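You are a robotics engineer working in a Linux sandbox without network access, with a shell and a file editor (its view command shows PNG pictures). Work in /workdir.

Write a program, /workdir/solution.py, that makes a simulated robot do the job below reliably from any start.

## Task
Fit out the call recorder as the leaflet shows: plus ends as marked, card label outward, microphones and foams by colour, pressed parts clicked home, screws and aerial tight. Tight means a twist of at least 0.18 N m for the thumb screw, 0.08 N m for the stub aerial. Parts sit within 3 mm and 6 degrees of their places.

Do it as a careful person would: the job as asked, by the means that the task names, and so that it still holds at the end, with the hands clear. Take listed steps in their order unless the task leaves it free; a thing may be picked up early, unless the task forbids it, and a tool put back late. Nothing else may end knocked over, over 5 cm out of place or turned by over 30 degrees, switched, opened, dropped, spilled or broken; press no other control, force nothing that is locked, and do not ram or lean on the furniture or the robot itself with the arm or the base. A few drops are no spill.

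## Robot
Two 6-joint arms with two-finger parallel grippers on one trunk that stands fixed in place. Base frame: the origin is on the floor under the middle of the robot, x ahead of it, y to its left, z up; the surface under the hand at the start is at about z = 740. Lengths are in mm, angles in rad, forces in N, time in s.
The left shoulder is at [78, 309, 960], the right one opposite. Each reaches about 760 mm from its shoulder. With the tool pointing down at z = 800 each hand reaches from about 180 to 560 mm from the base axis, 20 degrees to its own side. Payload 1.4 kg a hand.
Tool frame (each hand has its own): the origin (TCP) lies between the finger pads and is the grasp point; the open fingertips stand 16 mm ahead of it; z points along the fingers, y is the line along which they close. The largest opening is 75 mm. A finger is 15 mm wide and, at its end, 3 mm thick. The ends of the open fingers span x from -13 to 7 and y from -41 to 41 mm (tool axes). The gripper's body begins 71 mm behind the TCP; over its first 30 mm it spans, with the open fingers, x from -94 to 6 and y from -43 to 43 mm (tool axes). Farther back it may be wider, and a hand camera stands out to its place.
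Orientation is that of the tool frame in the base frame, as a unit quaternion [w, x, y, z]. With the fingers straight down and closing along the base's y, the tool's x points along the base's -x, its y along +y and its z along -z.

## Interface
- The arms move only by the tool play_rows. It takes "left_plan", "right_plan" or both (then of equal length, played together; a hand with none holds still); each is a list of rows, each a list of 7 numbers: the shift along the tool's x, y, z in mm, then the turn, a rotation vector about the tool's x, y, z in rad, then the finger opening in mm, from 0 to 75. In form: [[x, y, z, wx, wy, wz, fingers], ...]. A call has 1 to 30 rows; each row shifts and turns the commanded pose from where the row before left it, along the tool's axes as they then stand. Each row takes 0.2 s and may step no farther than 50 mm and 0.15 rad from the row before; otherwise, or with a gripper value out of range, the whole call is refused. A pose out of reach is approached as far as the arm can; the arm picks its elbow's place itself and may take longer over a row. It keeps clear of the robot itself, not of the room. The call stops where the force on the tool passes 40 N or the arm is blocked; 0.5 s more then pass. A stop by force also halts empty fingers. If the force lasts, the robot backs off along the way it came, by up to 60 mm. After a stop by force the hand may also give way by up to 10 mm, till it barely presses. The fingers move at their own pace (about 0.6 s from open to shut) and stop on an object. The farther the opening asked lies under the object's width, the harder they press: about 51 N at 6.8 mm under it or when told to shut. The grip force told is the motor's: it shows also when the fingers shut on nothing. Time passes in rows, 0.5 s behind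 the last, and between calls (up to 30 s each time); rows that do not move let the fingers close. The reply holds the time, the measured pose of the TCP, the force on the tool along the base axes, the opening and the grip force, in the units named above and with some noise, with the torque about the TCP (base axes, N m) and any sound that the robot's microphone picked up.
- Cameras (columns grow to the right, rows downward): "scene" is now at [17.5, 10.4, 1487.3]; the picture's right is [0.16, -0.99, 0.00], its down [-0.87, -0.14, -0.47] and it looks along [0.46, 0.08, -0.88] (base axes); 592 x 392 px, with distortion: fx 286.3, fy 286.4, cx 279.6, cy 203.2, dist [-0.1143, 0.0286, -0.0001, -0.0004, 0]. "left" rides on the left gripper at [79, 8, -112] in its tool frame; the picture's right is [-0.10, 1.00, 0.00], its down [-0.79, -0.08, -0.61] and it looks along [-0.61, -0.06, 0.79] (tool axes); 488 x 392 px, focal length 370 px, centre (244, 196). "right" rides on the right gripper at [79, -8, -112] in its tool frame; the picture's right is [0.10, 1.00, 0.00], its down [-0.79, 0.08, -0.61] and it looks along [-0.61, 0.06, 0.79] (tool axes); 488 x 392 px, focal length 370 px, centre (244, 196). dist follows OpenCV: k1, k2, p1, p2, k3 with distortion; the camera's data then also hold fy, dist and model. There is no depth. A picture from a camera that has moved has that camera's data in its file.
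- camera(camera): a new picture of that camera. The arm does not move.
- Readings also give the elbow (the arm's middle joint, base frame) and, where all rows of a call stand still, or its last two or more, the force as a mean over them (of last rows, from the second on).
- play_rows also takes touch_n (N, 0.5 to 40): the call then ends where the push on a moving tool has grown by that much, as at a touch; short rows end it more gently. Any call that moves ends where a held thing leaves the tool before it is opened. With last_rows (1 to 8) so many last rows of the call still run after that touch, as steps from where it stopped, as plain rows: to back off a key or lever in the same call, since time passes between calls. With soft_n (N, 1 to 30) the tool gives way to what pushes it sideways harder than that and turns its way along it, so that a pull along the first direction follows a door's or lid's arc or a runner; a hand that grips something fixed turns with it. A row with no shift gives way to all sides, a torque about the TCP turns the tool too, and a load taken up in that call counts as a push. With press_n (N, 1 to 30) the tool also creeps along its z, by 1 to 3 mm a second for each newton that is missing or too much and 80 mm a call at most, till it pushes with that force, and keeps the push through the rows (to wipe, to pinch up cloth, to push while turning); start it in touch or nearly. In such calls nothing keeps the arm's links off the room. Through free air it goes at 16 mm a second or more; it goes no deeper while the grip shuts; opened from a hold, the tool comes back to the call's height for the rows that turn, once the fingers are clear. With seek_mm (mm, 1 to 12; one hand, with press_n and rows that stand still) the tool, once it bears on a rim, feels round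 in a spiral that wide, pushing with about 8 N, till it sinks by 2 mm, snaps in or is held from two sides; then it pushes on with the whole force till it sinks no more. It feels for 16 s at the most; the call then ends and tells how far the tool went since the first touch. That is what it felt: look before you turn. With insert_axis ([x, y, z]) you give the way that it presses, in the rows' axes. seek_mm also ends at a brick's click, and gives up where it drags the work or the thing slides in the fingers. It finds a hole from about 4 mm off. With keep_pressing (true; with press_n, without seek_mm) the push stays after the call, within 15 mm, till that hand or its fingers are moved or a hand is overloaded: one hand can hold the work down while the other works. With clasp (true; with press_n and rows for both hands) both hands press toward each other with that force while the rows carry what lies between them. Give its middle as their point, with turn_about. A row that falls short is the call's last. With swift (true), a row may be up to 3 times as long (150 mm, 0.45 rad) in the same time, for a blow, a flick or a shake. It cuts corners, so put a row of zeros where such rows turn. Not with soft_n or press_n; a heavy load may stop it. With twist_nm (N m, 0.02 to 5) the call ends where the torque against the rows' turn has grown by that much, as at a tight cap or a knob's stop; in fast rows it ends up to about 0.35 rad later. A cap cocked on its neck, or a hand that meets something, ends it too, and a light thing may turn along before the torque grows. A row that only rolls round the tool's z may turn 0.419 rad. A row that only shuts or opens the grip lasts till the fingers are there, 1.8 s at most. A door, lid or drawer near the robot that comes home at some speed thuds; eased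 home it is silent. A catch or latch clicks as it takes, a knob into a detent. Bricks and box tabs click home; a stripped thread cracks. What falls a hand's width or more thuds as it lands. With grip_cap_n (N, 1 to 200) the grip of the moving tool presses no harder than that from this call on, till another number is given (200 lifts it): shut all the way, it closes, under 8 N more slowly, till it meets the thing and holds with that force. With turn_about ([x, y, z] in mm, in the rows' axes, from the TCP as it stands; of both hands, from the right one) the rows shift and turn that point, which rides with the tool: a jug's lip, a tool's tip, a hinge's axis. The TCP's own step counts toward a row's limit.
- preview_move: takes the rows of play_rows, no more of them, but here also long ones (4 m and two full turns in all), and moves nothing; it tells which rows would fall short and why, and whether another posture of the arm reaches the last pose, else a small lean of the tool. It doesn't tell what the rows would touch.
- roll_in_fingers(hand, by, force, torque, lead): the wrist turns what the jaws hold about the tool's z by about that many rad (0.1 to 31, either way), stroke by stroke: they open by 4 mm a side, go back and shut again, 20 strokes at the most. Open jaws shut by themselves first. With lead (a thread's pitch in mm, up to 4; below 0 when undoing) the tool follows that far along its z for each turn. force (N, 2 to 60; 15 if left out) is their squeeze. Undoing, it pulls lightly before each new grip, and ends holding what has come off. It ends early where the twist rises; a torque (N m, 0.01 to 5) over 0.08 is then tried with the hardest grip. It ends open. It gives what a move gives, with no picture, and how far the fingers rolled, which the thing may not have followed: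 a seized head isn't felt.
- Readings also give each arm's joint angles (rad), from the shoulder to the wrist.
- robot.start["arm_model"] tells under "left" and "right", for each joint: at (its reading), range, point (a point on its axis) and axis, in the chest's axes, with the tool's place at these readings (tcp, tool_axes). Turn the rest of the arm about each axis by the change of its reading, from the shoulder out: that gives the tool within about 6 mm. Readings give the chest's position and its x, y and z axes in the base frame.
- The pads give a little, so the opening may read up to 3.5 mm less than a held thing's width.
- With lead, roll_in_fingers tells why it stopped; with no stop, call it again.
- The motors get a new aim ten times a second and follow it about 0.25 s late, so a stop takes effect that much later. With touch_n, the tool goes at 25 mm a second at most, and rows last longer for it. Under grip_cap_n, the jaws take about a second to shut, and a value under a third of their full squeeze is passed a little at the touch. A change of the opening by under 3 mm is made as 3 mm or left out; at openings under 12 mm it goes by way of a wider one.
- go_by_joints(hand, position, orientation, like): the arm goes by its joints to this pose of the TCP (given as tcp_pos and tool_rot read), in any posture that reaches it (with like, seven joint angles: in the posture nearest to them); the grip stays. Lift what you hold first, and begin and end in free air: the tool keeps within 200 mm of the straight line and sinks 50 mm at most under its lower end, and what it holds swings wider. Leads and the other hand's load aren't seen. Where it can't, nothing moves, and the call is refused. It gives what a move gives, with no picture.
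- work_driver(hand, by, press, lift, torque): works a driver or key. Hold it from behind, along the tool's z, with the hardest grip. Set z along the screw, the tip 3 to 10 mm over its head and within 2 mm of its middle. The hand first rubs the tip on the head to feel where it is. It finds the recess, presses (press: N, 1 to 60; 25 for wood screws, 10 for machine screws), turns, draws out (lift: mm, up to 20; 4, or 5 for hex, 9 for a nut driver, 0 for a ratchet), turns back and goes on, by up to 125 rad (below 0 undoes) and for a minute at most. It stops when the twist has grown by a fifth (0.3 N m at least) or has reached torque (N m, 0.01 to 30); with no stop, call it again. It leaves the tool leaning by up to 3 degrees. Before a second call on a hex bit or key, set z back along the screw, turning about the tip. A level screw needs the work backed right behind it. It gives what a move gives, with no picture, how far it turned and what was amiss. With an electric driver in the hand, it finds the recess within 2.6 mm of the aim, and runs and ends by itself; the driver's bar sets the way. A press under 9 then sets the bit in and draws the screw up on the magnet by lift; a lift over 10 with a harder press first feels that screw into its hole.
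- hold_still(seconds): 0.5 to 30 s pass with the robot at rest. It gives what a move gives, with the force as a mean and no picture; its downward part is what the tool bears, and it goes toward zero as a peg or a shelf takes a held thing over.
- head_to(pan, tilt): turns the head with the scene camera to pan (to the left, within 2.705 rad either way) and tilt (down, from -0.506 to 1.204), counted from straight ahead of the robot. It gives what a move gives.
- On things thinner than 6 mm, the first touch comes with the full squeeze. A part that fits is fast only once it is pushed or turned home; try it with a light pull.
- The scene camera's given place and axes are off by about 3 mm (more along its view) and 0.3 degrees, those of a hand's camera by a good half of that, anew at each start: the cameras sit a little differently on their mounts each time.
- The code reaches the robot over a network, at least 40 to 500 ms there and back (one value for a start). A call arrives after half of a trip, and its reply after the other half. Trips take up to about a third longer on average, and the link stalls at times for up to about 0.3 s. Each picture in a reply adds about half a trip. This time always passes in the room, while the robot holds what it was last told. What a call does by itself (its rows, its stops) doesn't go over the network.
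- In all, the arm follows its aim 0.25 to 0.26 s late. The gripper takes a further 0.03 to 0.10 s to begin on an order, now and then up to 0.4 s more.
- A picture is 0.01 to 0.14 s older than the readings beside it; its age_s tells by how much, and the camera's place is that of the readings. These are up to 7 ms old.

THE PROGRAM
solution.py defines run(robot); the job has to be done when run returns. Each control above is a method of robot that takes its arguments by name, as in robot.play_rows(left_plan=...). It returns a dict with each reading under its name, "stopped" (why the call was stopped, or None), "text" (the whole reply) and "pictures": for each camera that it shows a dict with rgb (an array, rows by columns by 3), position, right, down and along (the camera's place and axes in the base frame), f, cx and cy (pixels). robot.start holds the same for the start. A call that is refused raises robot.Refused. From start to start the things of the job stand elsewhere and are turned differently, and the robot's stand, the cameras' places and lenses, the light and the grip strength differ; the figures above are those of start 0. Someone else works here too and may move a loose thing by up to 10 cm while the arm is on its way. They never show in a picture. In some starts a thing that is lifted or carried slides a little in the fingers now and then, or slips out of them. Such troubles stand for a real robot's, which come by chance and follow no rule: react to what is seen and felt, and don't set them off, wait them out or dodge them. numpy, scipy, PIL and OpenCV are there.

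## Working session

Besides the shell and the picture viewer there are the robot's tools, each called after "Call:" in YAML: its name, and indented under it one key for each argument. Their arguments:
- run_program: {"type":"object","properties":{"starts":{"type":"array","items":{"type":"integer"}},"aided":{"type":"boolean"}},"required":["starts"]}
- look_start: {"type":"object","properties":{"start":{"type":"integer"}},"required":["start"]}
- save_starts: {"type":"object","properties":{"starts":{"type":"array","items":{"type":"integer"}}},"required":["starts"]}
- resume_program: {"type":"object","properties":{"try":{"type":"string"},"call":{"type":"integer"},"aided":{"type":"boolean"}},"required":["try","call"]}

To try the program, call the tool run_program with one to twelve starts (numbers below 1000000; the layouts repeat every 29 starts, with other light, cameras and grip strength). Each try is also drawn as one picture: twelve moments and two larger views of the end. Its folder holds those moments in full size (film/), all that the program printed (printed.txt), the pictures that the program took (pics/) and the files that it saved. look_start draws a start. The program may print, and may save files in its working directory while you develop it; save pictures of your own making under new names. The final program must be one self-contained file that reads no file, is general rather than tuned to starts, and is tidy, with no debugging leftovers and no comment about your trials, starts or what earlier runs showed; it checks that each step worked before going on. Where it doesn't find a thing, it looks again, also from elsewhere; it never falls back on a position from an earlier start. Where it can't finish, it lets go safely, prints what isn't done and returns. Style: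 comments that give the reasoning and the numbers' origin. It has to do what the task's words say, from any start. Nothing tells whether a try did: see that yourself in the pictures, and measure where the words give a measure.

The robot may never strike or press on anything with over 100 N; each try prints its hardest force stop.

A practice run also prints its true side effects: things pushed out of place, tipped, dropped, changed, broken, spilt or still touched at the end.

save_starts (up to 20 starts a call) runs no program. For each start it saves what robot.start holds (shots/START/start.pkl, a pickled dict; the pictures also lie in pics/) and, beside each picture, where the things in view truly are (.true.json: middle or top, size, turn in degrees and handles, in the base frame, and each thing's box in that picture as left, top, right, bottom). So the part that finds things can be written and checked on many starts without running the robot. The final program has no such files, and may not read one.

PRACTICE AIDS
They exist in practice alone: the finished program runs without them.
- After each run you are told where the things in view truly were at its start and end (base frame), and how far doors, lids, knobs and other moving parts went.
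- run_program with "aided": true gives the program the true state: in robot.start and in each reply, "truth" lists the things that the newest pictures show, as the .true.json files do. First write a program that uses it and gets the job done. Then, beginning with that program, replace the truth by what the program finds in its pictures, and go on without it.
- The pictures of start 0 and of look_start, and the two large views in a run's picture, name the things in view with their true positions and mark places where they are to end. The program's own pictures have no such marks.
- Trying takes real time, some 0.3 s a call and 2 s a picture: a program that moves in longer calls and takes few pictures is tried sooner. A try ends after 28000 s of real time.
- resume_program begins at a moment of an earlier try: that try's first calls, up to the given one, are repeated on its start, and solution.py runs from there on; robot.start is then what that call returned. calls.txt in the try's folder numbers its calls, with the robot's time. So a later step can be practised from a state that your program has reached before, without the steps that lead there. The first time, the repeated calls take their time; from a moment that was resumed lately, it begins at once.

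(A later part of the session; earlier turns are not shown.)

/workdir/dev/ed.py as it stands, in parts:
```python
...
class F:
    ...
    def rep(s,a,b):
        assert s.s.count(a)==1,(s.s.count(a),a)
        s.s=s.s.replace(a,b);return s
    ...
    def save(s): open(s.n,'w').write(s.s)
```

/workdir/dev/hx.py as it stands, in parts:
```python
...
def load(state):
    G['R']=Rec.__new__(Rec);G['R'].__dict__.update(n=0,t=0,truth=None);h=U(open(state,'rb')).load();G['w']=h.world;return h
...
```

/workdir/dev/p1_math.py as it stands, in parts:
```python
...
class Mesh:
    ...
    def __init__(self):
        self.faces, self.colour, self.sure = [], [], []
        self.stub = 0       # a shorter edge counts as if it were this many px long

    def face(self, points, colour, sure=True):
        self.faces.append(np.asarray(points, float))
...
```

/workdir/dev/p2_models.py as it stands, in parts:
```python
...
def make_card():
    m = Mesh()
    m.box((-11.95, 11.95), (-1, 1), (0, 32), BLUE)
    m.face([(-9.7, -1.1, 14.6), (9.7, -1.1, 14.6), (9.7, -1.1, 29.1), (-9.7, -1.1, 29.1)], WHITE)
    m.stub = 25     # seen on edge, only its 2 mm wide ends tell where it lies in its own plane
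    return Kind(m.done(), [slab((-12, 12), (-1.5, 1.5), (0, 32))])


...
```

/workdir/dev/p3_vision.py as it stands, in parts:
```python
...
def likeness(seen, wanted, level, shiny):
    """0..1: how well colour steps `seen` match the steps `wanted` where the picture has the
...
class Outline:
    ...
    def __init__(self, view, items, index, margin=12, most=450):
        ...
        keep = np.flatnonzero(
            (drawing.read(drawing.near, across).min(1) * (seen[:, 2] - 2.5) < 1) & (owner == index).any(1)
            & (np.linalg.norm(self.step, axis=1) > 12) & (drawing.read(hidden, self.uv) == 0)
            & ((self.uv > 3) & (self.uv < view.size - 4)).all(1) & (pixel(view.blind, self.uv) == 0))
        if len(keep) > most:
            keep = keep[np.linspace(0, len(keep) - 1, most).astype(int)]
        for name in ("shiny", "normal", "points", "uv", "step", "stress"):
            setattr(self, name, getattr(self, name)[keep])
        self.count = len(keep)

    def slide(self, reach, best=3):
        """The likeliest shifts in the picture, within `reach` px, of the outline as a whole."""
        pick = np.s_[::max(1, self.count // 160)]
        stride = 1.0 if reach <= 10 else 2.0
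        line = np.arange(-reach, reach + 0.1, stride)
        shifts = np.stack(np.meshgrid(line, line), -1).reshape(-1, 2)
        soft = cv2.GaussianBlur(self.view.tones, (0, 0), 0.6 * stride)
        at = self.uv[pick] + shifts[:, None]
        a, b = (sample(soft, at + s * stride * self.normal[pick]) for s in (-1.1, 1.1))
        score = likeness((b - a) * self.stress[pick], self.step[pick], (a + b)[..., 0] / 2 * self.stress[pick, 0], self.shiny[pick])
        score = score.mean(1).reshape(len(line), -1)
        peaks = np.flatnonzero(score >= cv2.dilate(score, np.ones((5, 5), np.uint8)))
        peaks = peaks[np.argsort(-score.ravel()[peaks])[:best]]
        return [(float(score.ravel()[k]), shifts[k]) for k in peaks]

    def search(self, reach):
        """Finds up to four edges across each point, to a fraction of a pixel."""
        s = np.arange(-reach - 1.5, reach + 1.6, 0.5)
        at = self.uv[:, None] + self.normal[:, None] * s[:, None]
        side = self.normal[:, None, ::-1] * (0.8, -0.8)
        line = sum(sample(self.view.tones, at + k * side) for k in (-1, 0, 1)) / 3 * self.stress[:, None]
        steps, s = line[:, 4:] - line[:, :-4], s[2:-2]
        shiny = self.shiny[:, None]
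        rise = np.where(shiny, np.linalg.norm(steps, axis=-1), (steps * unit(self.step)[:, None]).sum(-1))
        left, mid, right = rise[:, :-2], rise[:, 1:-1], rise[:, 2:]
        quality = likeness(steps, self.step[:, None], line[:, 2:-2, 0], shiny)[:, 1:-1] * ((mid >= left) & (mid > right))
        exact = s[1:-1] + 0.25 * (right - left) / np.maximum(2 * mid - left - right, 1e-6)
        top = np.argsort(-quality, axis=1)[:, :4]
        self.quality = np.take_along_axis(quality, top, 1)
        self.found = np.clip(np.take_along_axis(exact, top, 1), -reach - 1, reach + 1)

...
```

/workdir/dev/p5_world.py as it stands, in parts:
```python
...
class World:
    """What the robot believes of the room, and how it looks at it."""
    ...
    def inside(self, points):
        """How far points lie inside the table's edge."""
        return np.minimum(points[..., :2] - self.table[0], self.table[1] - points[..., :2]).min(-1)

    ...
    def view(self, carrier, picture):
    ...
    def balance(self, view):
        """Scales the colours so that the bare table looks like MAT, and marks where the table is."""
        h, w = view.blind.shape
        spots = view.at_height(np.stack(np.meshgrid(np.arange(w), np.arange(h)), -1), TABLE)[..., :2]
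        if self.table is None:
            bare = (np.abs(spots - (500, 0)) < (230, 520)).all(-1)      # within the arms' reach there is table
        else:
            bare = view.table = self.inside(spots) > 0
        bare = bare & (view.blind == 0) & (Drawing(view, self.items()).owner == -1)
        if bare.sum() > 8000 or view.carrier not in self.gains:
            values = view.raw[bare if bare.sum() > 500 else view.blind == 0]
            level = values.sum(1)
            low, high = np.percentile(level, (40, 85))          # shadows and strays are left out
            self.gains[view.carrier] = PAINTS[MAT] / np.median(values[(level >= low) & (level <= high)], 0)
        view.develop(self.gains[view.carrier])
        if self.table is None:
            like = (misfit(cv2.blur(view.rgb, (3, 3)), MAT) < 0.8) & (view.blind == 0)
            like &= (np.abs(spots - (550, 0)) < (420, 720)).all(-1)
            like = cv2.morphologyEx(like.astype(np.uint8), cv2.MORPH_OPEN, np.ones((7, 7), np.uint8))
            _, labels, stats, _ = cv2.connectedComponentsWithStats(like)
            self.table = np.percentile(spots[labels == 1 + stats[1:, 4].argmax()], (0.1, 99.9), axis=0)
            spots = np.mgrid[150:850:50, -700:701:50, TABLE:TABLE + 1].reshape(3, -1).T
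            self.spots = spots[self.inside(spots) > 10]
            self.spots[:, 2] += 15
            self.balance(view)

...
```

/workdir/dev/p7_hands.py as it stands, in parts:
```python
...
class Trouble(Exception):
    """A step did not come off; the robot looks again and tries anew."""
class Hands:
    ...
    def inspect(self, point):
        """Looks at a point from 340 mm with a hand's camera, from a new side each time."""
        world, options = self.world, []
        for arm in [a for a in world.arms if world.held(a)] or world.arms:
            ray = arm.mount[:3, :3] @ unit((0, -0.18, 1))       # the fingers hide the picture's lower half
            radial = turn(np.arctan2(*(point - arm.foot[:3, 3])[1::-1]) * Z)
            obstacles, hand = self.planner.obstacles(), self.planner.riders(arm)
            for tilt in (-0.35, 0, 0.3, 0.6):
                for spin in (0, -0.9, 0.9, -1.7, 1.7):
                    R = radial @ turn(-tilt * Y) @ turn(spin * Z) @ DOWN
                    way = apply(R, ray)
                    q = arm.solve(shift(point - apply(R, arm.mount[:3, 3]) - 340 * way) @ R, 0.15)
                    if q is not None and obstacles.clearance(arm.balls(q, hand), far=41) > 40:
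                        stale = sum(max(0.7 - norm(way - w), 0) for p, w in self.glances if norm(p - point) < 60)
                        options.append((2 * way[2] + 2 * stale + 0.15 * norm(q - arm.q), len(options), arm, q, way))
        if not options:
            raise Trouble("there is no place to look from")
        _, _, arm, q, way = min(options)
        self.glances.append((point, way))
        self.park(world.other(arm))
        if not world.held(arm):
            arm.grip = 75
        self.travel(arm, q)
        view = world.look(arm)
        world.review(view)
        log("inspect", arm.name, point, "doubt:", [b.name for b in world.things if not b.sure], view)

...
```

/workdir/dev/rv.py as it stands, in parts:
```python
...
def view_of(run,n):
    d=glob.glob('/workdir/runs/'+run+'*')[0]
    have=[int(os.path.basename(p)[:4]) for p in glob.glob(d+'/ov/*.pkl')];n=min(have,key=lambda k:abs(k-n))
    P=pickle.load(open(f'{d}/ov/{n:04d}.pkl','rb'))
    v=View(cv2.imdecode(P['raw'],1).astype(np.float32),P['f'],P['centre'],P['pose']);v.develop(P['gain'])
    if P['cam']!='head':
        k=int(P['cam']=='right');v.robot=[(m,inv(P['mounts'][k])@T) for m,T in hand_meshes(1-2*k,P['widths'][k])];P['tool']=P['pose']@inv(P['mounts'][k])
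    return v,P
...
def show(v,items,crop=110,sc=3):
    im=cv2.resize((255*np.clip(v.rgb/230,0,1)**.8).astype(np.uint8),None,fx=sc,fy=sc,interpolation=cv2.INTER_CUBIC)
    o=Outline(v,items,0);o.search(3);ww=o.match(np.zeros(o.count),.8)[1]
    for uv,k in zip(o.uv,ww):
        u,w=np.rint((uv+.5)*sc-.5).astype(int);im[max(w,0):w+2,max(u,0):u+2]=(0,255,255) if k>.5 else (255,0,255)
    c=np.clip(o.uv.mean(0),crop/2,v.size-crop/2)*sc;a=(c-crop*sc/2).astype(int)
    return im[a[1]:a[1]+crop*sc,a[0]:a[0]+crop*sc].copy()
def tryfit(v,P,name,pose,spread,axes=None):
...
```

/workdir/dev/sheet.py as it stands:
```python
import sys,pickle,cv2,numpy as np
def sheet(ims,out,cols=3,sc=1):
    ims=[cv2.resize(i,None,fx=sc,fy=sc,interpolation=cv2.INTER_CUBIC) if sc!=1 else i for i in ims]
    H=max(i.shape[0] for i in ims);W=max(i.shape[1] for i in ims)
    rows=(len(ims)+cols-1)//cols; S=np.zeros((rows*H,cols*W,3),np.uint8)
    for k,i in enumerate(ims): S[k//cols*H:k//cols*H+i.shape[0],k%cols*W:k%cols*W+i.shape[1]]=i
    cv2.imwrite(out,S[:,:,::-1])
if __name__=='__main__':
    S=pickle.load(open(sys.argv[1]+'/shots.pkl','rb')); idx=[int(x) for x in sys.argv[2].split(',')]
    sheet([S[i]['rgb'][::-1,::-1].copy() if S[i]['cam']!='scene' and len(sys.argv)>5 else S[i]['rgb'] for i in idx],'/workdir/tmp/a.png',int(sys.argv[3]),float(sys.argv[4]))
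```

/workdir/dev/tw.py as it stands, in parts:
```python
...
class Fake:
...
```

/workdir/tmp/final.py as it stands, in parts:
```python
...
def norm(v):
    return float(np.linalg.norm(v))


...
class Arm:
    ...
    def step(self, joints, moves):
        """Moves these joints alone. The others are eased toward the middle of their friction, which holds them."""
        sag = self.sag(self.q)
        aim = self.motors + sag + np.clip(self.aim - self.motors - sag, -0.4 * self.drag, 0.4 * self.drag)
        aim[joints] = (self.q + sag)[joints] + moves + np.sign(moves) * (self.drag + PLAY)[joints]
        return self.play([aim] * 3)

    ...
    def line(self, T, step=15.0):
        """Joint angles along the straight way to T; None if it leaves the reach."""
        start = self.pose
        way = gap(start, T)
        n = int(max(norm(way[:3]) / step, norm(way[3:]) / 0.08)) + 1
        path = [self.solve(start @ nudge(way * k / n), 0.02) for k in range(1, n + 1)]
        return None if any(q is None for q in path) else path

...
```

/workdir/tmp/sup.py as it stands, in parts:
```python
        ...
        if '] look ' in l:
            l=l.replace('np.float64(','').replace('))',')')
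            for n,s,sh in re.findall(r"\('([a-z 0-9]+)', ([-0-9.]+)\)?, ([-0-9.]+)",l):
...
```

```bash
cd /workdir/dev; cat hx.py rv.py ov.py drv_full.py dry.py; cat ed.py; ls; ls ../runs | tail -30
```

```text
"""dev harness: logging, overlays, recording, state for resuming"""
import pickle,sys,os,time,traceback,io
import p8_job,p2_models,p6_plan
from p8_job import *
from tw import draw,truth_of,NAMES
np.set_printoptions(precision=2,suppress=True,linewidth=220)
class Capped(Exception): pass
class Rec:
    def __init__(s,robot): s.r=robot;s.start=robot.start;s.Refused=robot.Refused;s.n=0;s.t=robot.start.get('t',0);s.truth=robot.start.get('truth');s.last=''
    def __getattr__(s,name):
        def f(**k):
            s.n+=1;s.last=name
            if s.n>G.get('cap',2400): raise Capped()
            out=getattr(s.r,name)(**k);s.t=out.get('t',s.t)
            if out.get('truth'): s.truth=out['truth']
            for line in out.get('text','').split('\n'):
                if any(w in line.lower() for w in('sound','heard','click','thud','stopped','crack','out of reach')) and 'stopped: None' not in line: log('   >>',line[:200])
            return out
        return f
G={}
def log(*a):
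    R=G['R'];a=list(a)
    for k,x in enumerate(a):
        if isinstance(x,View):
            os.makedirs('ov',exist_ok=True);name=f'ov/{R.n:04d}.jpg';a[k]=name
            cv2.imwrite(name,draw(G['w'],x,2)[:,:,::-1],[cv2.IMWRITE_JPEG_QUALITY,80])
            w=G['w'];pickle.dump(dict(raw=cv2.imencode('.png',np.clip(x.raw,0,255).astype(np.uint8))[1],gain=w.gains[x.carrier],f=x.f,centre=x.centre,pose=x.pose,cam=x.carrier.name,widths=[m.width for m in w.arms],mounts=[m.mount for m in w.arms],things={b.name:b.pose for b in w.known()},truth=R.truth),open(name[:-3]+'pkl','wb'))
        elif isinstance(x,(float,np.floating)): a[k]=round(float(x),2)
    print(f'[{R.n} {R.t:.0f}]',*a,file=G['f'],flush=True)
KINDS=[CASE,LID,LEAFLET,CARD,BLOCK,BOARD,CELL,DRIER,SCREW,AERIAL,*MICROPHONES.values(),*FOAMS.values()]
class P(pickle.Pickler):
    def persistent_id(s,o):
        if isinstance(o,Rec): return 'R'
        if isinstance(o,Kind): return KINDS.index(o)
class U(pickle.Unpickler):
    def persistent_load(s,i): return G['R'] if i=='R' else KINDS[i]
def dump(job):
    os.makedirs('state',exist_ok=True)
    P(open(f"state/{G['R'].n:04d}.pkl",'wb')).dump(job)
def patch():
    for m in list(sys.modules.values()):
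        if getattr(m,'__name__','').startswith('p') and getattr(m,'__file__','') and '/workdir/dev' in m.__file__ and hasattr(m,'log'):
            m.log=log;m.errs=errs;m.truth_line=truth_line;m.print=lambda *a:log('!!',*a)
    if not hasattr(Job,'_advance'):
        Job._advance=Job.advance;Job.advance=lambda s,p:(dump(s),log('advance',p.name),s._advance(p))[2]
def attach(robot,cls,state=None):
    R=G['R']=Rec(robot);G['f']=open('log.txt','w');patch()
    h=U(open(state,'rb')).load() if state else cls(R)
    G['w']=h.world;return h
def load(state):
    G['R']=Rec.__new__(Rec);G['R'].__dict__.update(n=0,t=0,truth=None);h=U(open(state,'rb')).load();G['w']=h.world;return h
def errs(w,bodies=None):
    T=G['R'].truth or []
    return ' '.join(f"{b.name}:{(b.centre-t['centre']).round(1)}" for b in bodies or w.known() for t in [truth_of(b,T)] if t)
def truth_line(b):
    t=truth_of(b,G['R'].truth or [])
    return t and f"{t['centre']} yaw {t['yaw']} tilt {t['tilt']}"
def summary(h):
    print('t',round(G['R'].t),'calls',G['R'].n,'undone',[p.name for p in h.places if p.part is None])
"""dev: rebuild saved views"""
from hx import *
import glob
from sheet import sheet
def view_of(run,n):
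    d=glob.glob('/workdir/runs/'+run+'*')[0]
    have=[int(os.path.basename(p)[:4]) for p in glob.glob(d+'/ov/*.pkl')];n=min(have,key=lambda k:abs(k-n))
    P=pickle.load(open(f'{d}/ov/{n:04d}.pkl','rb'))
    v=View(cv2.imdecode(P['raw'],1).astype(np.float32),P['f'],P['centre'],P['pose']);v.develop(P['gain'])
    if P['cam']!='head':
        k=int(P['cam']=='right');v.robot=[(m,inv(P['mounts'][k])@T) for m,T in hand_meshes(1-2*k,P['widths'][k])];P['tool']=P['pose']@inv(P['mounts'][k])
    return v,P
KIND=dict(case=CASE,lid=LID,board=BOARD,block=BLOCK,leaflet=LEAFLET,cell=CELL,aerial=AERIAL,screw=SCREW,card=CARD,drier=DRIER)
def kind_of(name):
    a=name.split();return KIND.get(a[0]) or (FOAMS if a[1]=='foam' else MICROPHONES)[a[0]]
def show(v,items,crop=110,sc=3):
    im=cv2.resize((255*np.clip(v.rgb/230,0,1)**.8).astype(np.uint8),None,fx=sc,fy=sc,interpolation=cv2.INTER_CUBIC)
    o=Outline(v,items,0);o.search(3);ww=o.match(np.zeros(o.count),.8)[1]
    for uv,k in zip(o.uv,ww):
        u,w=np.rint((uv+.5)*sc-.5).astype(int);im[max(w,0):w+2,max(u,0):u+2]=(0,255,255) if k>.5 else (255,0,255)
    c=np.clip(o.uv.mean(0),crop/2,v.size-crop/2)*sc;a=(c-crop*sc/2).astype(int)
    return im[a[1]:a[1]+crop*sc,a[0]:a[0]+crop*sc].copy()
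def tryfit(v,P,name,pose,spread,axes=None):
    k=kind_of(name);others=[(kind_of(n).mesh,T) for n,T in P['things'].items() if n!=name];c=apply(pose,k.middle)
    L=np.eye(6)
    if axes is not None: L[:3,:3]=L[3:,3:]=axes[:3,:3]
    r=fit(v,[(k.mesh,pose)],others,c,L@np.diag(np.square(spread))@L.T+np.diag([.2,.2,.2,1e-4,1e-4,1e-4]))
    if r is None: return None
    T=about(c,r[0])@pose
    return r[1],r[3],T,[(k.mesh,T)]+others,L.T@r[0]
"""usage: ov.py run n1,n2,.. [cols] [scale] [crop x0,y0,x1,y1 in 2x px]"""
import sys,cv2,glob,os
from sheet import sheet
run=glob.glob('/workdir/runs/'+sys.argv[1]+'*')[0];ims=[]
have=[int(os.path.basename(p)[:4]) for p in glob.glob(run+'/ov/*.jpg')]
for n in sys.argv[2].split(','):
    n=min(have,key=lambda k:abs(k-int(n)))
    im=cv2.imread(f'{run}/ov/{n:04d}.jpg')[:,:,::-1].copy()
    if len(sys.argv)>5: a,b,c,d=map(int,sys.argv[5].split(','));im=im[b:d,a:c].copy()
    cv2.putText(im,str(n),(4,22),0,.8,(255,255,255),2);ims.append(im)
sheet(ims,'/workdir/tmp/a.png',int(sys.argv[3]) if len(sys.argv)>3 else 3,float(sys.argv[4]) if len(sys.argv)>4 else .6)
import sys; sys.path.insert(0,'/workdir/dev')
from hx import *
def run(robot):
    h=attach(robot,Job)
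    try: h.work()
    except Capped: print('capped')
    summary(h)
"""dev: runs the planner through a whole job with things teleported"""
import sys; sys.path.insert(0,'/workdir/dev')
from tw import *
import p8_job
from p8_job import *
p8_job.truth_line=lambda b:None
TR=pickle.load(open('/workdir/tmp/truth9.pkl','rb'))
class Dry(Job):
    def __init__(s,n,poses):
        Arm.resync=lambda a:None
        r=Fake(pickle.load(open(f'/workdir/shots/{n%29}/start.pkl','rb')));r.Refused=KeyboardInterrupt
        super().__init__(r);w=s.world;s.line=f'{n}:'
        w.table=np.array([[195,-600],[968,600.]])
        for b in w.things:
            if b.name in poses: b.put(poses[b.name],np.zeros(6));b.sure=True
        w.card.put(w.card.pose,np.zeros(6),w.board)
        for a in w.arms: s.park(a)
    def survey(s): pass
    def locate(s): pass
    def recover(s): pass
    def travel(s,arm,goal,rest=2):
        if goal is None or not(s.planner.route(arm,goal,25.) or s.planner.route(arm,goal,10.) or s.planner.route(arm,goal,3.)): s.line+=' NOROUTE'
        if goal is not None: arm.q=goal
    def lift(s,body,st):
        a=st.arm;s.park(s.world.other(a));s.travel(a,a.solve(st.raised(HOVER)));a.q=a.solve(st.tool)
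        body.put(a.pose@inv(st.grip.pose),np.zeros(6),a);s.grips[a]=st.grip;s.st=st
        s.line+=f' {a.name[0].upper()}:{body.name[0]+body.name[-1] if " " in body.name else body.name}{np.degrees(np.arccos(min(1,-st.tool[2,2]))):.0f}';a.q=a.solve(st.raised(HOVER))
    def put(s,arm,goals,parent=None):
        b=s.world.held(arm);st=s.placing(arm,goals)
        if st is None: s.line+=' BADPUT';raise Trouble('badput')
        s.travel(arm,arm.solve(st.raised(HOVER)));b.put(st.tool@b.local,np.zeros(6),parent);s.line+=f'>{np.degrees(np.arccos(min(1,-st.tool[2,2]))):.0f}';return st
    def set_down(s,arm,goal): s.put(arm,[goal]);s.line+='(T)'
    def fit(s,arm,place):
        b=s.world.held(arm);st=s.put(arm,place.goals(),place.host)
        if st.tool[2,2]<-.95 and not place.torque: place.felt=True
    def finish(s,part,place):
        if place.torque:
            run=max((s.sweep(a,part,part.pose,g) for a in s.world.arms for g in GRIPS[part.kind] if g.pose[2,2]<-.99),key=len);s.line+=f'(turn{len(run)})'
        elif not [x for x in s.planner.takes(part).values() if x.tool[2,2]<-.95 and x.grip.fits]: s.line+='(NOUP)'
        place.felt=True
    def drag(s,b):
        r=s.planner.rake(b);s.line+=f' DRAG:{b.name}{r and r[1][:2].round()}'
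        if not r: raise Trouble('norake')
        b.put(shift(r[1]*.6)@b.pose,np.zeros(6))
    def persist(s,step,tries): return super().persist(step,min(tries,8))
if __name__=='__main__':
  for n in list(map(int,sys.argv[1:])) or TR:
    t=time.time();j=Dry(n,TR[n][1]);j.work();c=j.world.case.pose;print(j.line,'| case',c[:2,3].round(),round(np.degrees(yaw_of(c))),round(time.time()-t),'s',flush=True)
"""dev: tiny edit helper"""
class F:
    def __init__(s,name): s.n='/workdir/dev/'+name;s.s=open(s.n).read()
    def rep(s,a,b):
        assert s.s.count(a)==1,(s.s.count(a),a)
        s.s=s.s.replace(a,b);return s
    def cut(s,a,b,new):
        i=s.s.index(a);j=s.s.index(b,i);s.s=s.s[:i]+new+s.s[j:];return s
    def save(s): open(s.n,'w').write(s.s)
__pycache__
ba.py
base0.py
build.py
drv1.py
drv_full.py
dry.py
dv.py
ed.py
gm.py
gm2.py
head.txt
hx.py
old_p3.py
old_p4.py
ov.py
p1_math.py
p2_models.py
p3_vision.py
p4_arm.py
p5_world.py
p6_plan.py
p7_hands.py
p8_job.py
rv.py
sheet.py
tw.py
013_start45
013_start55
014_start30
014_start43
014_start45
014_start55
015_start43
016_start43
017_start30
017_start43
017_start45
017_start55
018_start30
018_start43
018_start45
018_start55
019_start30
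019_start43
019_start45
019_start55
020_start30
021_start30
021_start34
021_start38
021_start45
022_start30
023_start59
023_start63
023_start70
023_start78
```

```bash
cd /workdir/dev; cat tw.py; cat > /tmp/t_tab.py <<'E'
import sys; sys.path.insert(0,'/workdir/dev')
from tw import *
from p5_world import *
for n in range(29):
    r=Fake(pickle.load(open(f'/workdir/shots/{n}/start.pkl','rb')))
    w=World(r); v=w.view(w.head,r.start['pictures']['scene']); print(n,w.table.round().ravel())
E
PYTHONPATH=.:$PYTHONPATH python /tmp/t_tab.py
```

```text
"""dev: offline tests of the world on saved pictures"""
import pickle,sys,time,glob
from p5_world import *
from sheet import sheet
np.set_printoptions(precision=2,suppress=True,linewidth=170)
NAMES={'case':'recorder case','lid':'recorder lid','block':'drilled block','board':'cell board','cell':'recorder cell','screw':'thumb screw','aerial':'stub aerial','card':'memory card','drier':'drier canister','red foam':'red foam windshield','yellow foam':'yellow foam windshield','red microphone':'red microphone','yellow microphone':'yellow microphone'}
def truth_of(b,truth):
    n=NAMES.get(b.name) or NAMES.get(b.name.split()[0])
    c=[t for t in truth if t['name']==n]
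    return min(c,key=lambda t:norm(b.centre-t['centre'])) if c else None
class Fake:
    def __init__(s,start): s.start=start
def setq(w,P):
    for a in w.arms: a.q=a.motors=P['q'][a.name].copy();a.width=P['width'][a.name]
def draw(w,view,sc=2,bodies=None,gamma=.8):
    im=cv2.resize((255*np.clip(view.rgb/230,0,1)**gamma).astype(np.uint8),None,fx=sc,fy=sc,interpolation=cv2.INTER_CUBIC)
    w.aim_view(view)
    for b in bodies or w.known():
        o=Outline(view,[(b.kind.mesh,b.pose)]+w.items([b]),0)
        if not o.count: continue
        o.search(3);ww=o.match(np.zeros(o.count),.8)[1]
        for uv,k in zip(o.uv,ww):
            u,v=np.rint((uv+.5)*sc-.5).astype(int); im[max(v,0):v+1+(sc>2),max(u,0):u+1+(sc>2)]=(0,255,255) if k>.5 else (255,0,255)
    return im
def clear_shot(s):
    P=pickle.load(open(f'/workdir/runs/009_start{s}/shots.pkl','rb'));return [p for p in P if p['cam']=='scene'][0]
0 [ 185. -259.  968.  646.]
1 [ 190. -378.  962.  647.]
2 [ 189. -486.  496.  356.]
3 [ 194. -503.  503.  391.]
4 [ 185. -650.  967.  629.]
5 [ 236. -595.  966.  457.]
6 [ 191. -447.  967.  589.]
7 [ 190. -536.  964.  366.]
8 [ 191. -542.  942.  350.]
9 [ 199. -554.  968.  569.]
10 [ 192. -547.  967.  469.]
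11 [ 194. -598.  526.  588.]
12 [ 193. -717.  961.  393.]
13 [ 193. -522.  958.  551.]
14 [ 195. -560.  968.  550.]
15 [ 193. -378.  455.  513.]
16 [ 190. -513.  967.  646.]
17 [ 196. -719.  959.  450.]
18 [ 194. -544.  968.  716.]
19 [ 190. -596.  968.  700.]
20 [ 188. -546.  967.  716.]
21 [ 192. -526.  892.  395.]
22 [ 194. -643.  968.  496.]
23 [ 192. -555.  967.  603.]
24 [ 189. -699.  968.  495.]
25 [ 185. -717.  967.  456.]
26 [ 186. -581.  624.  476.]
27 [ 192. -450.  485.  412.]
28 [ 192. -478.  968.  718.]
```

```bash
cd /workdir/dev; ls ../runs | grep 009 | tr '\n' ' '; cat > /tmp/t_tab.py <<'E'
import sys; sys.path.insert(0,'/workdir/dev')
from hx import *
for d in sorted(glob.glob('/workdir/runs/0[12]*/state')) if (glob:=__import__('glob')) else []:
    f=sorted(os.listdir(d))
    try:
        h=load(d+'/'+f[0]); print(d[14:30],h.world.table.round().ravel())
    except Exception as e: pass
E
PYTHONPATH=.:$PYTHONPATH python /tmp/t_tab.py; cd ..; python dev/ov.py 023_start59 1 1 0.7
```

```text
009_start29 009_start32 009_start34 009_start36 009_start38 009_start41 009_start43 009_start46 009_start49 009_start52 009_start54 009_start56 018_start30/stat [ 198. -651.  967.  644.]
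018_start43/stat [ 198. -719.  967.  540.]
018_start45/stat [ 192. -653.  969.  626.]
018_start55/stat [ 198. -689.  969.  602.]
019_start30/stat [ 198. -651.  967.  644.]
019_start43/stat [ 197. -718.  966.  540.]
019_start45/stat [ 192. -653.  968.  625.]
019_start55/stat [ 197. -689.  966.  602.]
021_start30/stat [ 200. -651.  968.  644.]
021_start34/stat [ 224. -593.  970.  695.]
021_start38/stat [ 193. -544.  968.  717.]
021_start45/stat [ 192. -653.  968.  625.]
023_start59/stat [ 189. -643.  813.  650.]
023_start63/stat [ 227. -607.  965.  681.]
023_start70/stat [ 197. -719.  968.  500.]
023_start78/stat [ 189. -547.  966.  717.]
```

View /workdir/tmp/a.png

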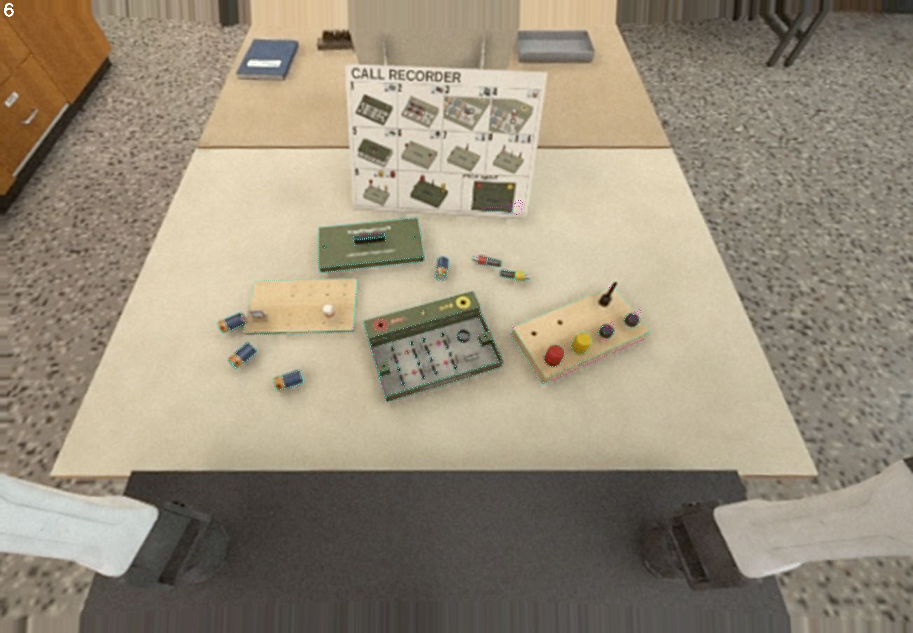

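```bash
cd /workdir/dev; cat > /tmp/e1.py <<'E'
from ed import F
F('p5_world.py').rep("bare = view.table = self.inside(spots) > 0","bare = view.table = self.inside(spots) > 12").rep(
"""            spots = np.mgrid[150:850:50""","""            self.table[1, 0] = 970      # glare can whiten the far part, which is out of reach anyway
            spots = np.mgrid[150:850:50""").save()
F('p7_hands.py').rep("""            raise Trouble("there is no place to look from")
""","""            return
""").save()
F('p1_math.py').rep("""        self.stub = 0       # a shorter edge counts as if it were this many px long
""","""        self.stub = 0       # a shorter edge counts as if it were this many px long
        self.blue = False   # whether each of its edges has blue on one side
""").save()
F('p2_models.py').rep("""    m.stub = 25     # seen on edge, only its 2 mm wide ends tell where it lies in its own plane
""","""    m.stub = 25     # seen on edge, only its 2 mm wide ends tell where it lies in its own plane
    m.blue = True   # that tells it from the dark slots that it stands over
""").save()
F('p3_vision.py').rep("""        self.count = len(keep)

""","""        self.count = len(keep)
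        self.blue = mesh.blue and local[2, 3] < 200      # from farther off, blur washes the colour out

    def fitting(self, a, b):
        \"\"\"0..1: whether the tones on the two sides of an edge can be the thing's own.\"\"\"
        return np.clip(-np.minimum(a[..., 2], b[..., 2]) / 8, 0, 1) if self.blue else 1

""").rep("score = score.mean(1).reshape(len(line), -1)","score = (score * self.fitting(a, b)).mean(1).reshape(len(line), -1)").rep(
"""        quality = likeness(steps, self.step[:, None], line[:, 2:-2, 0], shiny)[:, 1:-1] * ((mid >= left) & (mid > right))
""","""        quality = likeness(steps, self.step[:, None], line[:, 2:-2, 0], shiny) * self.fitting(line[:, 4:], line[:, :-4])
        quality = quality[:, 1:-1] * ((mid >= left) & (mid > right))
""").save()
E
PYTHONPATH=.:$PYTHONPATH python /tmp/e1.py
cd ..; f(){ grep -v "trim \|     move\|still?" runs/$1/log.txt | sed 's/np.float64//g' | awk -F'[][ ]' -v a=$2 -v b=$3 '$2>=a && $2<=b' | cut -c1-200; }; f 023_start63 252 275; f 023_start70 279 300;  f 023_start78 231 262
```

```text
[252 435] look left [('case', (0.71), (0.51)), ('cell 4', (0.63), (0.95))] ov/0252.jpg
[252 435] check cell 4 True True 1 True [0.18 1.24 0.02] [418.0, 73.0, 762.0] yaw 105.0 tilt 18 [377.0, 54.0, 764.0] yaw 105.0 tilt 0
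[252 435] advance card
[252 435] ===== card card left 2.7 [ 0.01  0.26 -0.97] [545.0, 394.0, 765.0] yaw -93.0 tilt 0
[255 443] look left [('card', (0.61), (0.85))] ov/0255.jpg
[258 446] look left [('card', (0.7), (0.84))] ov/0258.jpg
[261 450] at grip 14 [ 0.35  1.25 -0.81 -0.    0.    0.  ]
[262 452] shut 1.2 50.2
[263 454] lifted [ 2.36  2.41  5.73 -0.01  0.01  0.01]
[265 455] look left [('card', (0.58), (0.57))] ov/0265.jpg
[265 455] in hand [-0.44  0.11 -0.34  0.    0.   -0.  ] card:[-6.3  0.3  0.9]
[265 455] advance card
[268 463] look left [('case', (0.75), (0.65)), ('card', (0.5), (0.58))] ov/0268.jpg
[272 467] look left [('case', (0.67), (0.56))] ov/0272.jpg
[272 467] in hand [-3.67 -1.84 10.06 -0.11  0.24  0.02] case:[-6.2 -1.2  0.9] card:[-5.  -2.9  9.9]
[275 471] hop [-0.18 -0.04] -> [ 2.05 -1.12 13.09] [-1.6, 0.6, 6.4] [1.18 2.78]
[279 451] look right [('case', (0.74), (0.5)), ('cell 3', (0.6), (0.93))] ov/0279.jpg
[279 451] check cell 3 True True 1 True [0.41 2.32 0.03] [351.0, -57.0, 762.0] yaw -180.0 tilt 1 [358.0, -101.0, 764.0] yaw -179.0 tilt 0
[279 451] advance card
[279 451] ===== card card left 3.7 [-0.01 -0.26 -0.97] [449.0, 196.0, 765.0] yaw -92.0 tilt 0
[283 464] look left [('card', (0.61), (0.87))] ov/0283.jpg
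[286 466] look left [('card', (0.66), (0.87))] ov/0286.jpg
[288 470] at grip 14 [ 0.06 -0.91 -1.14  0.   -0.   -0.  ]
[289 471] shut 1.0 58.9
[290 473] lifted [-0.94  2.65  2.03 -0.01 -0.   -0.01]
[292 475] look left [('card', (0.69), (0.46))] ov/0292.jpg
[292 475] in hand [ 7.13  1.93  0.09  0.14 -0.36  0.01] card:[-7.4  1.7  0.7]
[292 475] advance card
[292 475] !! Trying again: the card lies badly in the hand
[295 479] advance card
[295 479] !! Trying again: the card lies badly in the hand
[298 483] advance card
[298 483] !! Trying again: the card lies badly in the hand
[300 485] advance card
[300 485] !! Trying again: the card lies badly in the hand
[231 418] look right [('case', (0.73), (0.49)), ('cell 1', (0.62), (0.95))] ov/0231.jpg
[231 418] check cell 1 True True 1 True [0.29 1.59 0.02] [323.0, 97.0, 762.0] yaw 180.0 tilt 6 [331.0, 53.0, 764.0] yaw -180.0 tilt 0
[231 418] advance card
[231 418] ===== card card left 3.7 [ 0.02 -0.26 -0.97] [480.0, 443.0, 765.0] yaw -90.0 tilt 0
[237 432] look left [('card', (0.74), (0.87))] ov/0237.jpg
[240 436] look left [('card', (0.74), (0.86))] ov/0240.jpg
[247 447] at grip 14 [ 1.09  0.59 -1.1  -0.02 -0.02 -0.03]
[248 448] shut 1.1 59.2
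[249 450] lifted [-0.83  3.16  3.22 -0.01  0.01 -0.01]
[251 452] look left [('card', (0.68), (0.35))] ov/0251.jpg
[251 452] in hand [ 5.94 -0.79 -3.72  0.02 -0.11  0.01] card:[-7.7  0.2 -2.2]
[251 452] advance card
[254 458] look left [('case', (0.69), (0.57)), ('card', (0.68), (0.51))] ov/0254.jpg
[258 464] look left [('case', (0.67), (0.45))] ov/0258.jpg
[258 464] in hand [ 0.63 -0.49  2.31  0.02  0.04  0.04] case:[-6.7  2.2  1.1] card:[-6.6  2.7  4.6]
```

```bash
cd /workdir/dev; cat > /tmp/t2.py <<'E'
from rv import *
cases=[('023_start63',258),('023_start63',265),('023_start63',268),('023_start63',272),('023_start70',286),('023_start70',292),('023_start78',240),('023_start78',251),('023_start78',254),('023_start78',258),('021_start45',265),('021_start38',271)]
ims=[]
for run,n in cases:
    v,P=view_of(run,n);T=P['things']['card']
    loc=inv(P['tool'])@T
    if loc[2,3]<45:
        # nominal grip nearest
        g=min(GRIPS[CARD],key=lambda g:norm(gap(inv(g.pose),loc)[3:]))
        T=P['tool']@inv(g.pose);r=tryfit(v,P,'card',T,np.array([2.5,.4,4,.006,.1,.01]),P['tool'])
    else: r=tryfit(v,P,'card',T,np.array([2,2,1,.02,.02,.05]))
    print(run,n,round(r[0],2),r[1],r[4]);ims.append(show(v,r[3],120,3))
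sheet(ims,'/workdir/tmp/a.png',4,.8)
E
PYTHONPATH=.:$PYTHONPATH python /tmp/t2.py
```

```text
023_start63 258 0.64 162 [ 0.05  0.27  0.03 -0.   -0.02 -0.  ]
023_start63 265 0.51 56 [-2.71 -0.14 -2.95  0.   -0.04  0.01]
023_start63 268 0.4 59 [ 0.55 -0.48 -0.07  0.    0.01  0.  ]
023_start63 272 0.44 42 [-2.79 -0.43 -3.45  0.01 -0.03  0.  ]
023_start70 286 0.56 163 [ 0.1   0.01 -0.02 -0.   -0.02 -0.  ]
023_start70 292 0.11 39 [-3.2  -0.17 -4.5  -0.   -0.07 -0.  ]
023_start78 240 0.68 161 [ 0.23 -0.3  -0.1   0.   -0.02 -0.01]
023_start78 251 0.35 40 [-0.67 -0.4  -1.1   0.01  0.05  0.  ]
023_start78 254 0.68 42 [-0.26 -0.24 -0.23  0.    0.04  0.  ]
023_start78 258 0.53 41 [-0.53 -0.25 -0.38  0.01  0.06  0.  ]
021_start45 265 0.49 56 [-0.04 -0.07  0.32  0.    0.    0.  ]
021_start38 271 0.39 47 [-1.27 -0.68 -3.45  0.   -0.01  0.  ]
```

View /workdir/tmp/a.png

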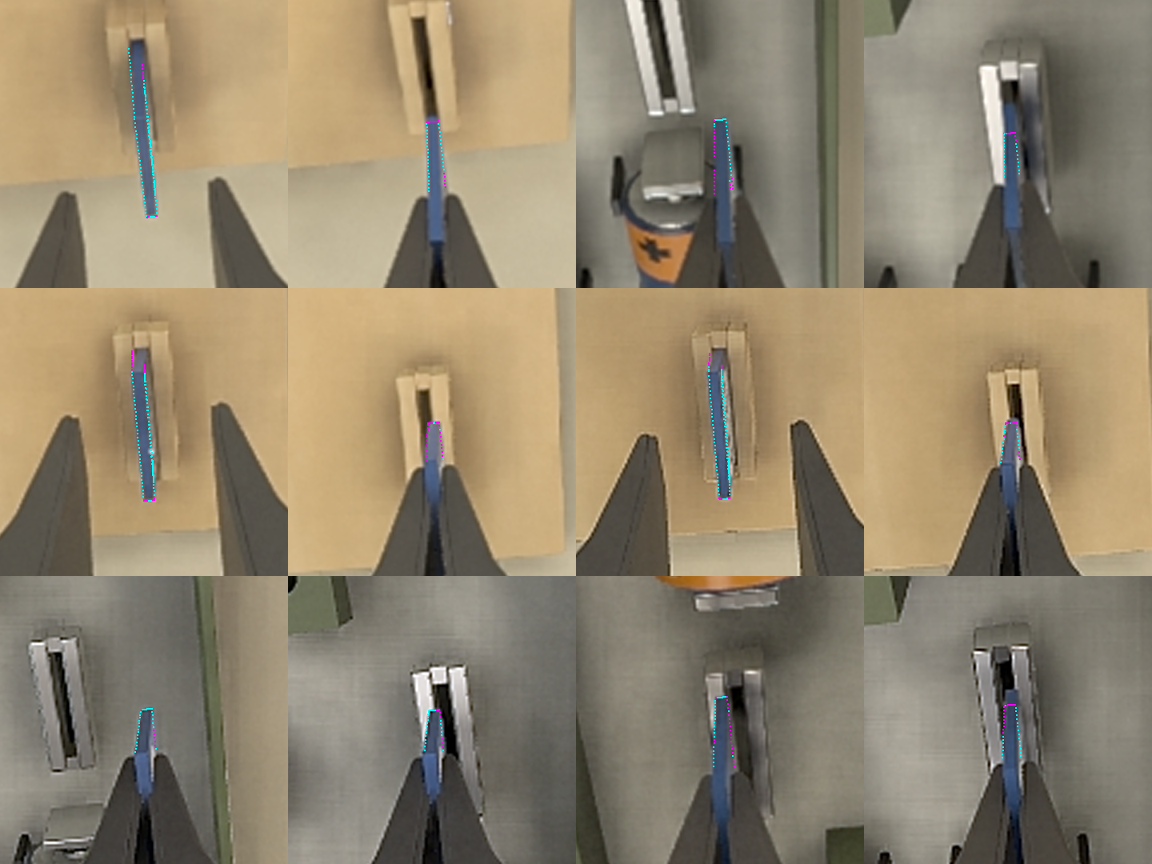

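```bash
cd /workdir; f(){ grep -v "trim \|     move\|still?" runs/$1/log.txt | sed 's/np.float64//g' | awk -F'[][ ]' -v a=$2 -v b=$3 '$2>=a && $2<=b' | cut -c1-200; }; f 023_start78 258 640 | grep "hop\|>>\|glided\|bear\|check\|in hand" | cut -c1-150 | head -60; for r in 019_start30 019_start43 019_start45 019_start55 021_start30 021_start34 021_start38 021_start45; do echo $r; awk '/===== card/{p=1} p&&/hop|glided|check card|in hand/{print} /check card True/{exit}' runs/$r/log.txt | sed 's/np.float64//g'| cut -c1-130 | head -7; done
```

```text
[258 464] in hand [ 0.63 -0.49  2.31  0.02  0.04  0.04] case:[-6.7  2.2  1.1] card:[-6.6  2.7  4.6]
[265 474] hop [ 0.39 -0.01] -> [ 2.7  -2.05 13.41] [2.2, 0.1, 10.7] [1.52 1.18]
[269 479] hop [-0.73  0.15] -> [ 1.85 -2.27 13.43] [1.1, -0.1, 11.7] [1.52 1.18]
[275 487] hop [1.92 0.15] -> [ 3.53 -2.83 13.3 ] [1.7, 0.1, 11.3] [1.52 1.18]
[283 498] hop [-1.89 -0.26] -> [ 0.5  -2.09 13.52] [2.0, 1.2, 11.4] [1.52 1.18]
[288 504] hop [0.58 0.69] -> [ 2.31 -2.1  13.23] [1.0, 0.3, 10.6] [1.52 1.18]
[292 510] hop [ 1.22 -0.82] -> [ 3.65 -2.96 13.05] [1.8, 0.4, 10.4] [1.52 1.18]
[300 520] hop [-0.44 -0.66] -> [ 2.2  -2.85 13.64] [1.4, 0.6, 10.9] [1.52 1.18]
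[311 535] hop [-3.45  0.18] -> [-1.35 -1.8  13.15] [1.0, 0.5, 11.6] [1.52 1.18]
[316 542] hop [ 2.74 -0.39] -> [ 4.96 -2.24 12.92] [1.3, -0.4, 9.8] [1.52 1.18]
[322 550] hop [-1.56  0.65] -> [ 0.85 -1.47 13.38] [1.4, 0.1, 10.6] [1.52 1.18]
[333 565] hop [0.18 1.77] -> [ 1.91 -0.88 12.97] [1.0, 1.1, 10.6] [1.52 1.18]
[339 573] hop [-2.39  0.74] -> [-1.15 -2.7  13.48] [1.9, 0.2, 9.0] [1.52 1.18]
[350 587] in hand [ 0.6  -0.38  2.38  0.02  0.03  0.04] case:[-7.   2.1  1.1] card:[-7.1  2.4  3.9]
[355 594] hop [-0.26 -0.13] -> [ 1.79 -2.36 13.17] [2.4, 1.0, 11.7] [1.45 1.13]
[362 604] hop [0.86 0.06] -> [ 2.91 -1.94 13.15] [1.2, 1.0, 11.7] [1.45 1.13]
[368 612] hop [-1.81 -0.03] -> [ 0.92 -2.14 13.52] [1.1, 1.3, 10.9] [1.45 1.13]
[375 621] hop [1.88 0.3 ] -> [ 2.86 -2.95 13.31] [2.8, 0.5, 10.9] [1.45 1.13]
[384 633] hop [-1.    0.16] -> [ 1.3  -1.99 13.28] [1.1, 0.5, 10.3] [1.45 1.13]
[395 648] hop [ 0.2  -0.55] -> [ 2.4  -2.38 13.17] [1.0, 0.1, 11.1] [1.45 1.13]
[401 656] hop [-2.86 -0.32] -> [-0.34 -2.57 13.57] [2.8, -0.7, 11.5] [1.45 1.13]
[412 671] hop [ 3.03 -0.36] -> [ 5.41 -2.95 13.12] [2.1, 1.5, 9.8] [1.45 1.13]
[418 679] hop [ 1.02 -0.49] -> [ 3.49 -3.68 12.87] [1.3, 0.4, 11.2] [1.45 1.13]
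[423 685]    >> stopped in row 3 (left hand): the force on the tool passed its limit at 40 N (the readings are from after the stop); the commanded pos
[424 687] hop [-0.16  2.53] -> [ 1.57  0.72 12.16] [1.6, 0.8, 10.5] [1.45 1.13]
[434 700] hop [-1.97  0.88] -> [-0.7  -1.63 12.97] [2.0, -0.1, 10.9] [1.45 1.13]
[445 715] hop [-1.29 -3.31] -> [ 0.24 -5.45 13.1 ] [1.3, 0.8, 11.7] [1.45 1.13]
[456 729] in hand [ 0.55 -0.28  2.24  0.02  0.02  0.04] case:[-6.1  2.1  1.1] card:[-7.3  2.3  4.3]
[461 736] hop [-0.04 -0.28] -> [ 2.08 -2.47 12.93] [0.8, 0.3, 11.4] [1.45 1.11]
[468 746] hop [ 1.06 -0.07] -> [ 3.25 -1.91 12.99] [1.0, 0.9, 11.0] [1.45 1.11]
[472 751] hop [-0.94 -0.08] -> [ 0.46 -3.34 13.36] [1.3, 0.2, 12.4] [1.45 1.11]
[477 758] hop [-2.05  0.04] -> [ 0.11 -2.03 13.04] [1.6, 1.3, 11.0] [1.45 1.11]
[482 765] hop [ 2.15 -0.16] -> [ 4.68 -2.25 12.85] [1.4, 0.5, 11.0] [1.45 1.11]
[486 770] hop [0.69 0.66] -> [ 2.86 -1.25 13.07] [2.2, 1.1, 10.8] [1.45 1.11]
[490 775] hop [-0.54  0.87] -> [ 0.78 -0.13 12.15] [0.9, 0.9, 10.4] [1.45 1.11]
[497 785] hop [-3.31 -0.01] -> [-0.88 -1.8  13.24] [1.2, 0.5, 12.2] [1.45 1.11]
[502 792] hop [-1.74  0.98] -> [ 0.01 -1.36 12.73] [0.4, 0.1, 11.1] [1.45 1.11]
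[507 798] hop [ 3.32 -0.16] -> [ 4.12 -2.73 12.67] [1.0, -0.6, 10.8] [1.45 1.11]
[518 813] hop [ 0.02 -2.14] -> [ 1.56 -4.95 13.01] [0.7, 1.1, 10.3] [1.45 1.11]
[528 826] hop [1.98 0.61] -> [ 3.92 -1.39 12.88] [1.1, 0.8, 11.6] [1.45 1.11]
[539 841] in hand [ 0.44 -0.16  1.67  0.02  0.01  0.03] case:[-6.2  2.   1.2] card:[-7.1  2.1  3.5]
[547 852] hop [-0.27  0.14] -> [ 0.74 -2.22 12.1 ] [0.2, 0.2, 12.1] [1.44 1.1 ]
[554 861] hop [ 1.03 -0.05] -> [ 2.03 -2.3  12.46] [2.0, -0.2, 10.4] [1.44 1.1 ]
[565 876] hop [-2.03  0.26] -> [-1.1  -2.59 12.48] [1.5, 0.5, 11.4] [1.44 1.1 ]
[572 886] hop [-0.7  -0.26] -> [ 1.19 -1.85 12.59] [1.6, -0.2, 11.5] [1.44 1.1 ]
[577 892] hop [ 1.74 -0.26] -> [ 2.96 -2.92 12.35] [1.7, 0.6, 10.3] [1.44 1.1 ]
[583 900] hop [ 0.26 -0.35] -> [ 1.87 -1.85 12.15] [1.3, 0.8, 10.9] [1.44 1.1 ]
[590 910] hop [2.57 0.17] -> [ 4.09 -1.67 12.01] [1.4, 1.1, 11.0] [1.44 1.1 ]
[598 920] hop [-1.49  0.89] -> [-0.23 -1.76 12.59] [1.3, -0.1, 10.9] [1.44 1.1 ]
[605 930] hop [-2.92  0.07] -> [-1.27 -1.25 12.15] [0.9, 0.9, 10.1] [1.44 1.1 ]
[613 941] hop [0.49 1.49] -> [ 1.27  0.28 11.09] [1.1, 1.0, 10.4] [1.44 1.1 ]
[620 950] hop [-1.17 -1.86] -> [ 0.11 -3.37 12.17] [1.9, 1.1, 9.9] [1.44 1.1 ]
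[625 957] hop [ 0.16 -2.12] -> [ 1.5  -3.78 12.25] [2.0, 0.1, 10.7] [1.44 1.1 ]
[636 971] in hand [ 0.36 -0.1   1.73  0.02  0.01  0.03] case:[-6.3  2.   1.2] card:[-6.5  2.2  4.1]
019_start30
019_start43
019_start45
019_start55
021_start30
[259 443] in hand [-1.97  0.39 -0.49  0.01  0.01 -0.  ] case:[ 4.9 -2.8  0.3] card:[ 4.8 -3.5  0.7]
[263 448] hop [ 0.06 -0.18] -> [-1.25  2.21  8.27] [-2.2, 0.2, 5.3] [1.08 1.44]
[264 450] glided [ 0.12 -0.21  2.51] [0.4, -2.4, 8.7]
[273 462] check card True 4 True [ 1.03 -0.61  0.01] [356.0, 72.0, 762.0] yaw 90.0 tilt 1 [310.0, 6.0, 764.0] yaw 90.0 tilt 0
021_start34
[289 470] in hand [-0.1  -0.04  1.11 -0.   -0.   -0.  ] case:[-9.5  1.9  1.5] card:[-9.4  1.7  1.5]
[294 476] hop [0.29 0.21] -> [-1.23  2.17  8.86] [0.7, -0.3, 3.7] [1.05 1.49]
[295 478] glided [-0.92  1.88  8.45] [0.4, -1.7, 10.4]
[307 492] in hand [ 0.04 -0.19  1.05 -0.   -0.   -0.02] case:[-9.2  2.5  1.6] card:[-9.1  2.2  1.7]
[311 497] hop [0.01 0.11] -> [-0.75  1.59  9.35] [-1.3, 2.3, 3.2] [1.03 1.45]
[312 499] glided [-0.37  1.41  8.88] [0.1, -1.7, 8.6]
[324 512] in hand [ 0.06 -0.32  1.    0.   -0.   -0.03] case:[-9.   2.6  1.7] card:[-9.4  2.6  1.3]
021_start38
[271 474] in hand [ 4.85  0.21 -0.84  0.01 -0.07  0.01] case:[-6.6  2.3  1.3] card:[-7.8  5.1 -0.2]
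[275 480] hop [-0.08  0.19] -> [ 0.89 -0.65 15.91] [-2.0, 1.7, 7.2] [1.07 1.75]
[286 492] hop [-0.5  -0.99] -> [-0.68 -1.38 14.68] [-1.7, 1.1, 7.5] [1.07 1.75]
[297 505] hop [-0.63  2.35] -> [-0.9   1.47 11.9 ] [-1.5, 0.7, 5.0] [1.07 1.75]
[305 514] hop [0.65 1.34] -> [ 1.76  0.41 15.51] [-1.7, 1.0, 8.2] [1.07 1.75]
[311 522] hop [ 0.72 -0.2 ] -> [ 1.61 -1.25 15.47] [-2.9, 0.2, 8.4] [1.07 1.75]
[317 528] hop [-1.46  0.9 ] -> [-1.52  0.81 14.37] [-1.9, 1.3, 7.2] [1.07 1.75]
021_start45
[265 574] in hand [ 0.07 -0.08 -0.36 -0.   -0.01 -0.  ] case:[-1.9  1.   0.3] card:[-2.3  1.1 -0.7]
[272 585] hop [-0.08 -0.22] -> [-2.12  2.43  9.43] [-1.1, 0.6, 5.9] [1.06 1.28]
[273 587] glided [-2.22  1.82  9.12] [-0.3, -2.3, 14.3]
[285 606] in hand [ 0.13 -0.2  -0.4  -0.   -0.01 -0.01] case:[-1.9  1.   0.3] card:[-2.   1.1 -0. ]
[290 614] hop [-0.19  0.16] -> [-1.04  2.86  8.48] [-0.5, -1.5, 5.8] [1.05 1.24]
[291 616] glided [-0.66  2.51  7.94] [0.3, -2.0, 14.1]
[303 635] in hand [ 0.14 -0.33 -0.49 -0.01 -0.01 -0.01] case:[-1.9  1.1  0.3] card:[-2.9  0.8 -0.1]
```

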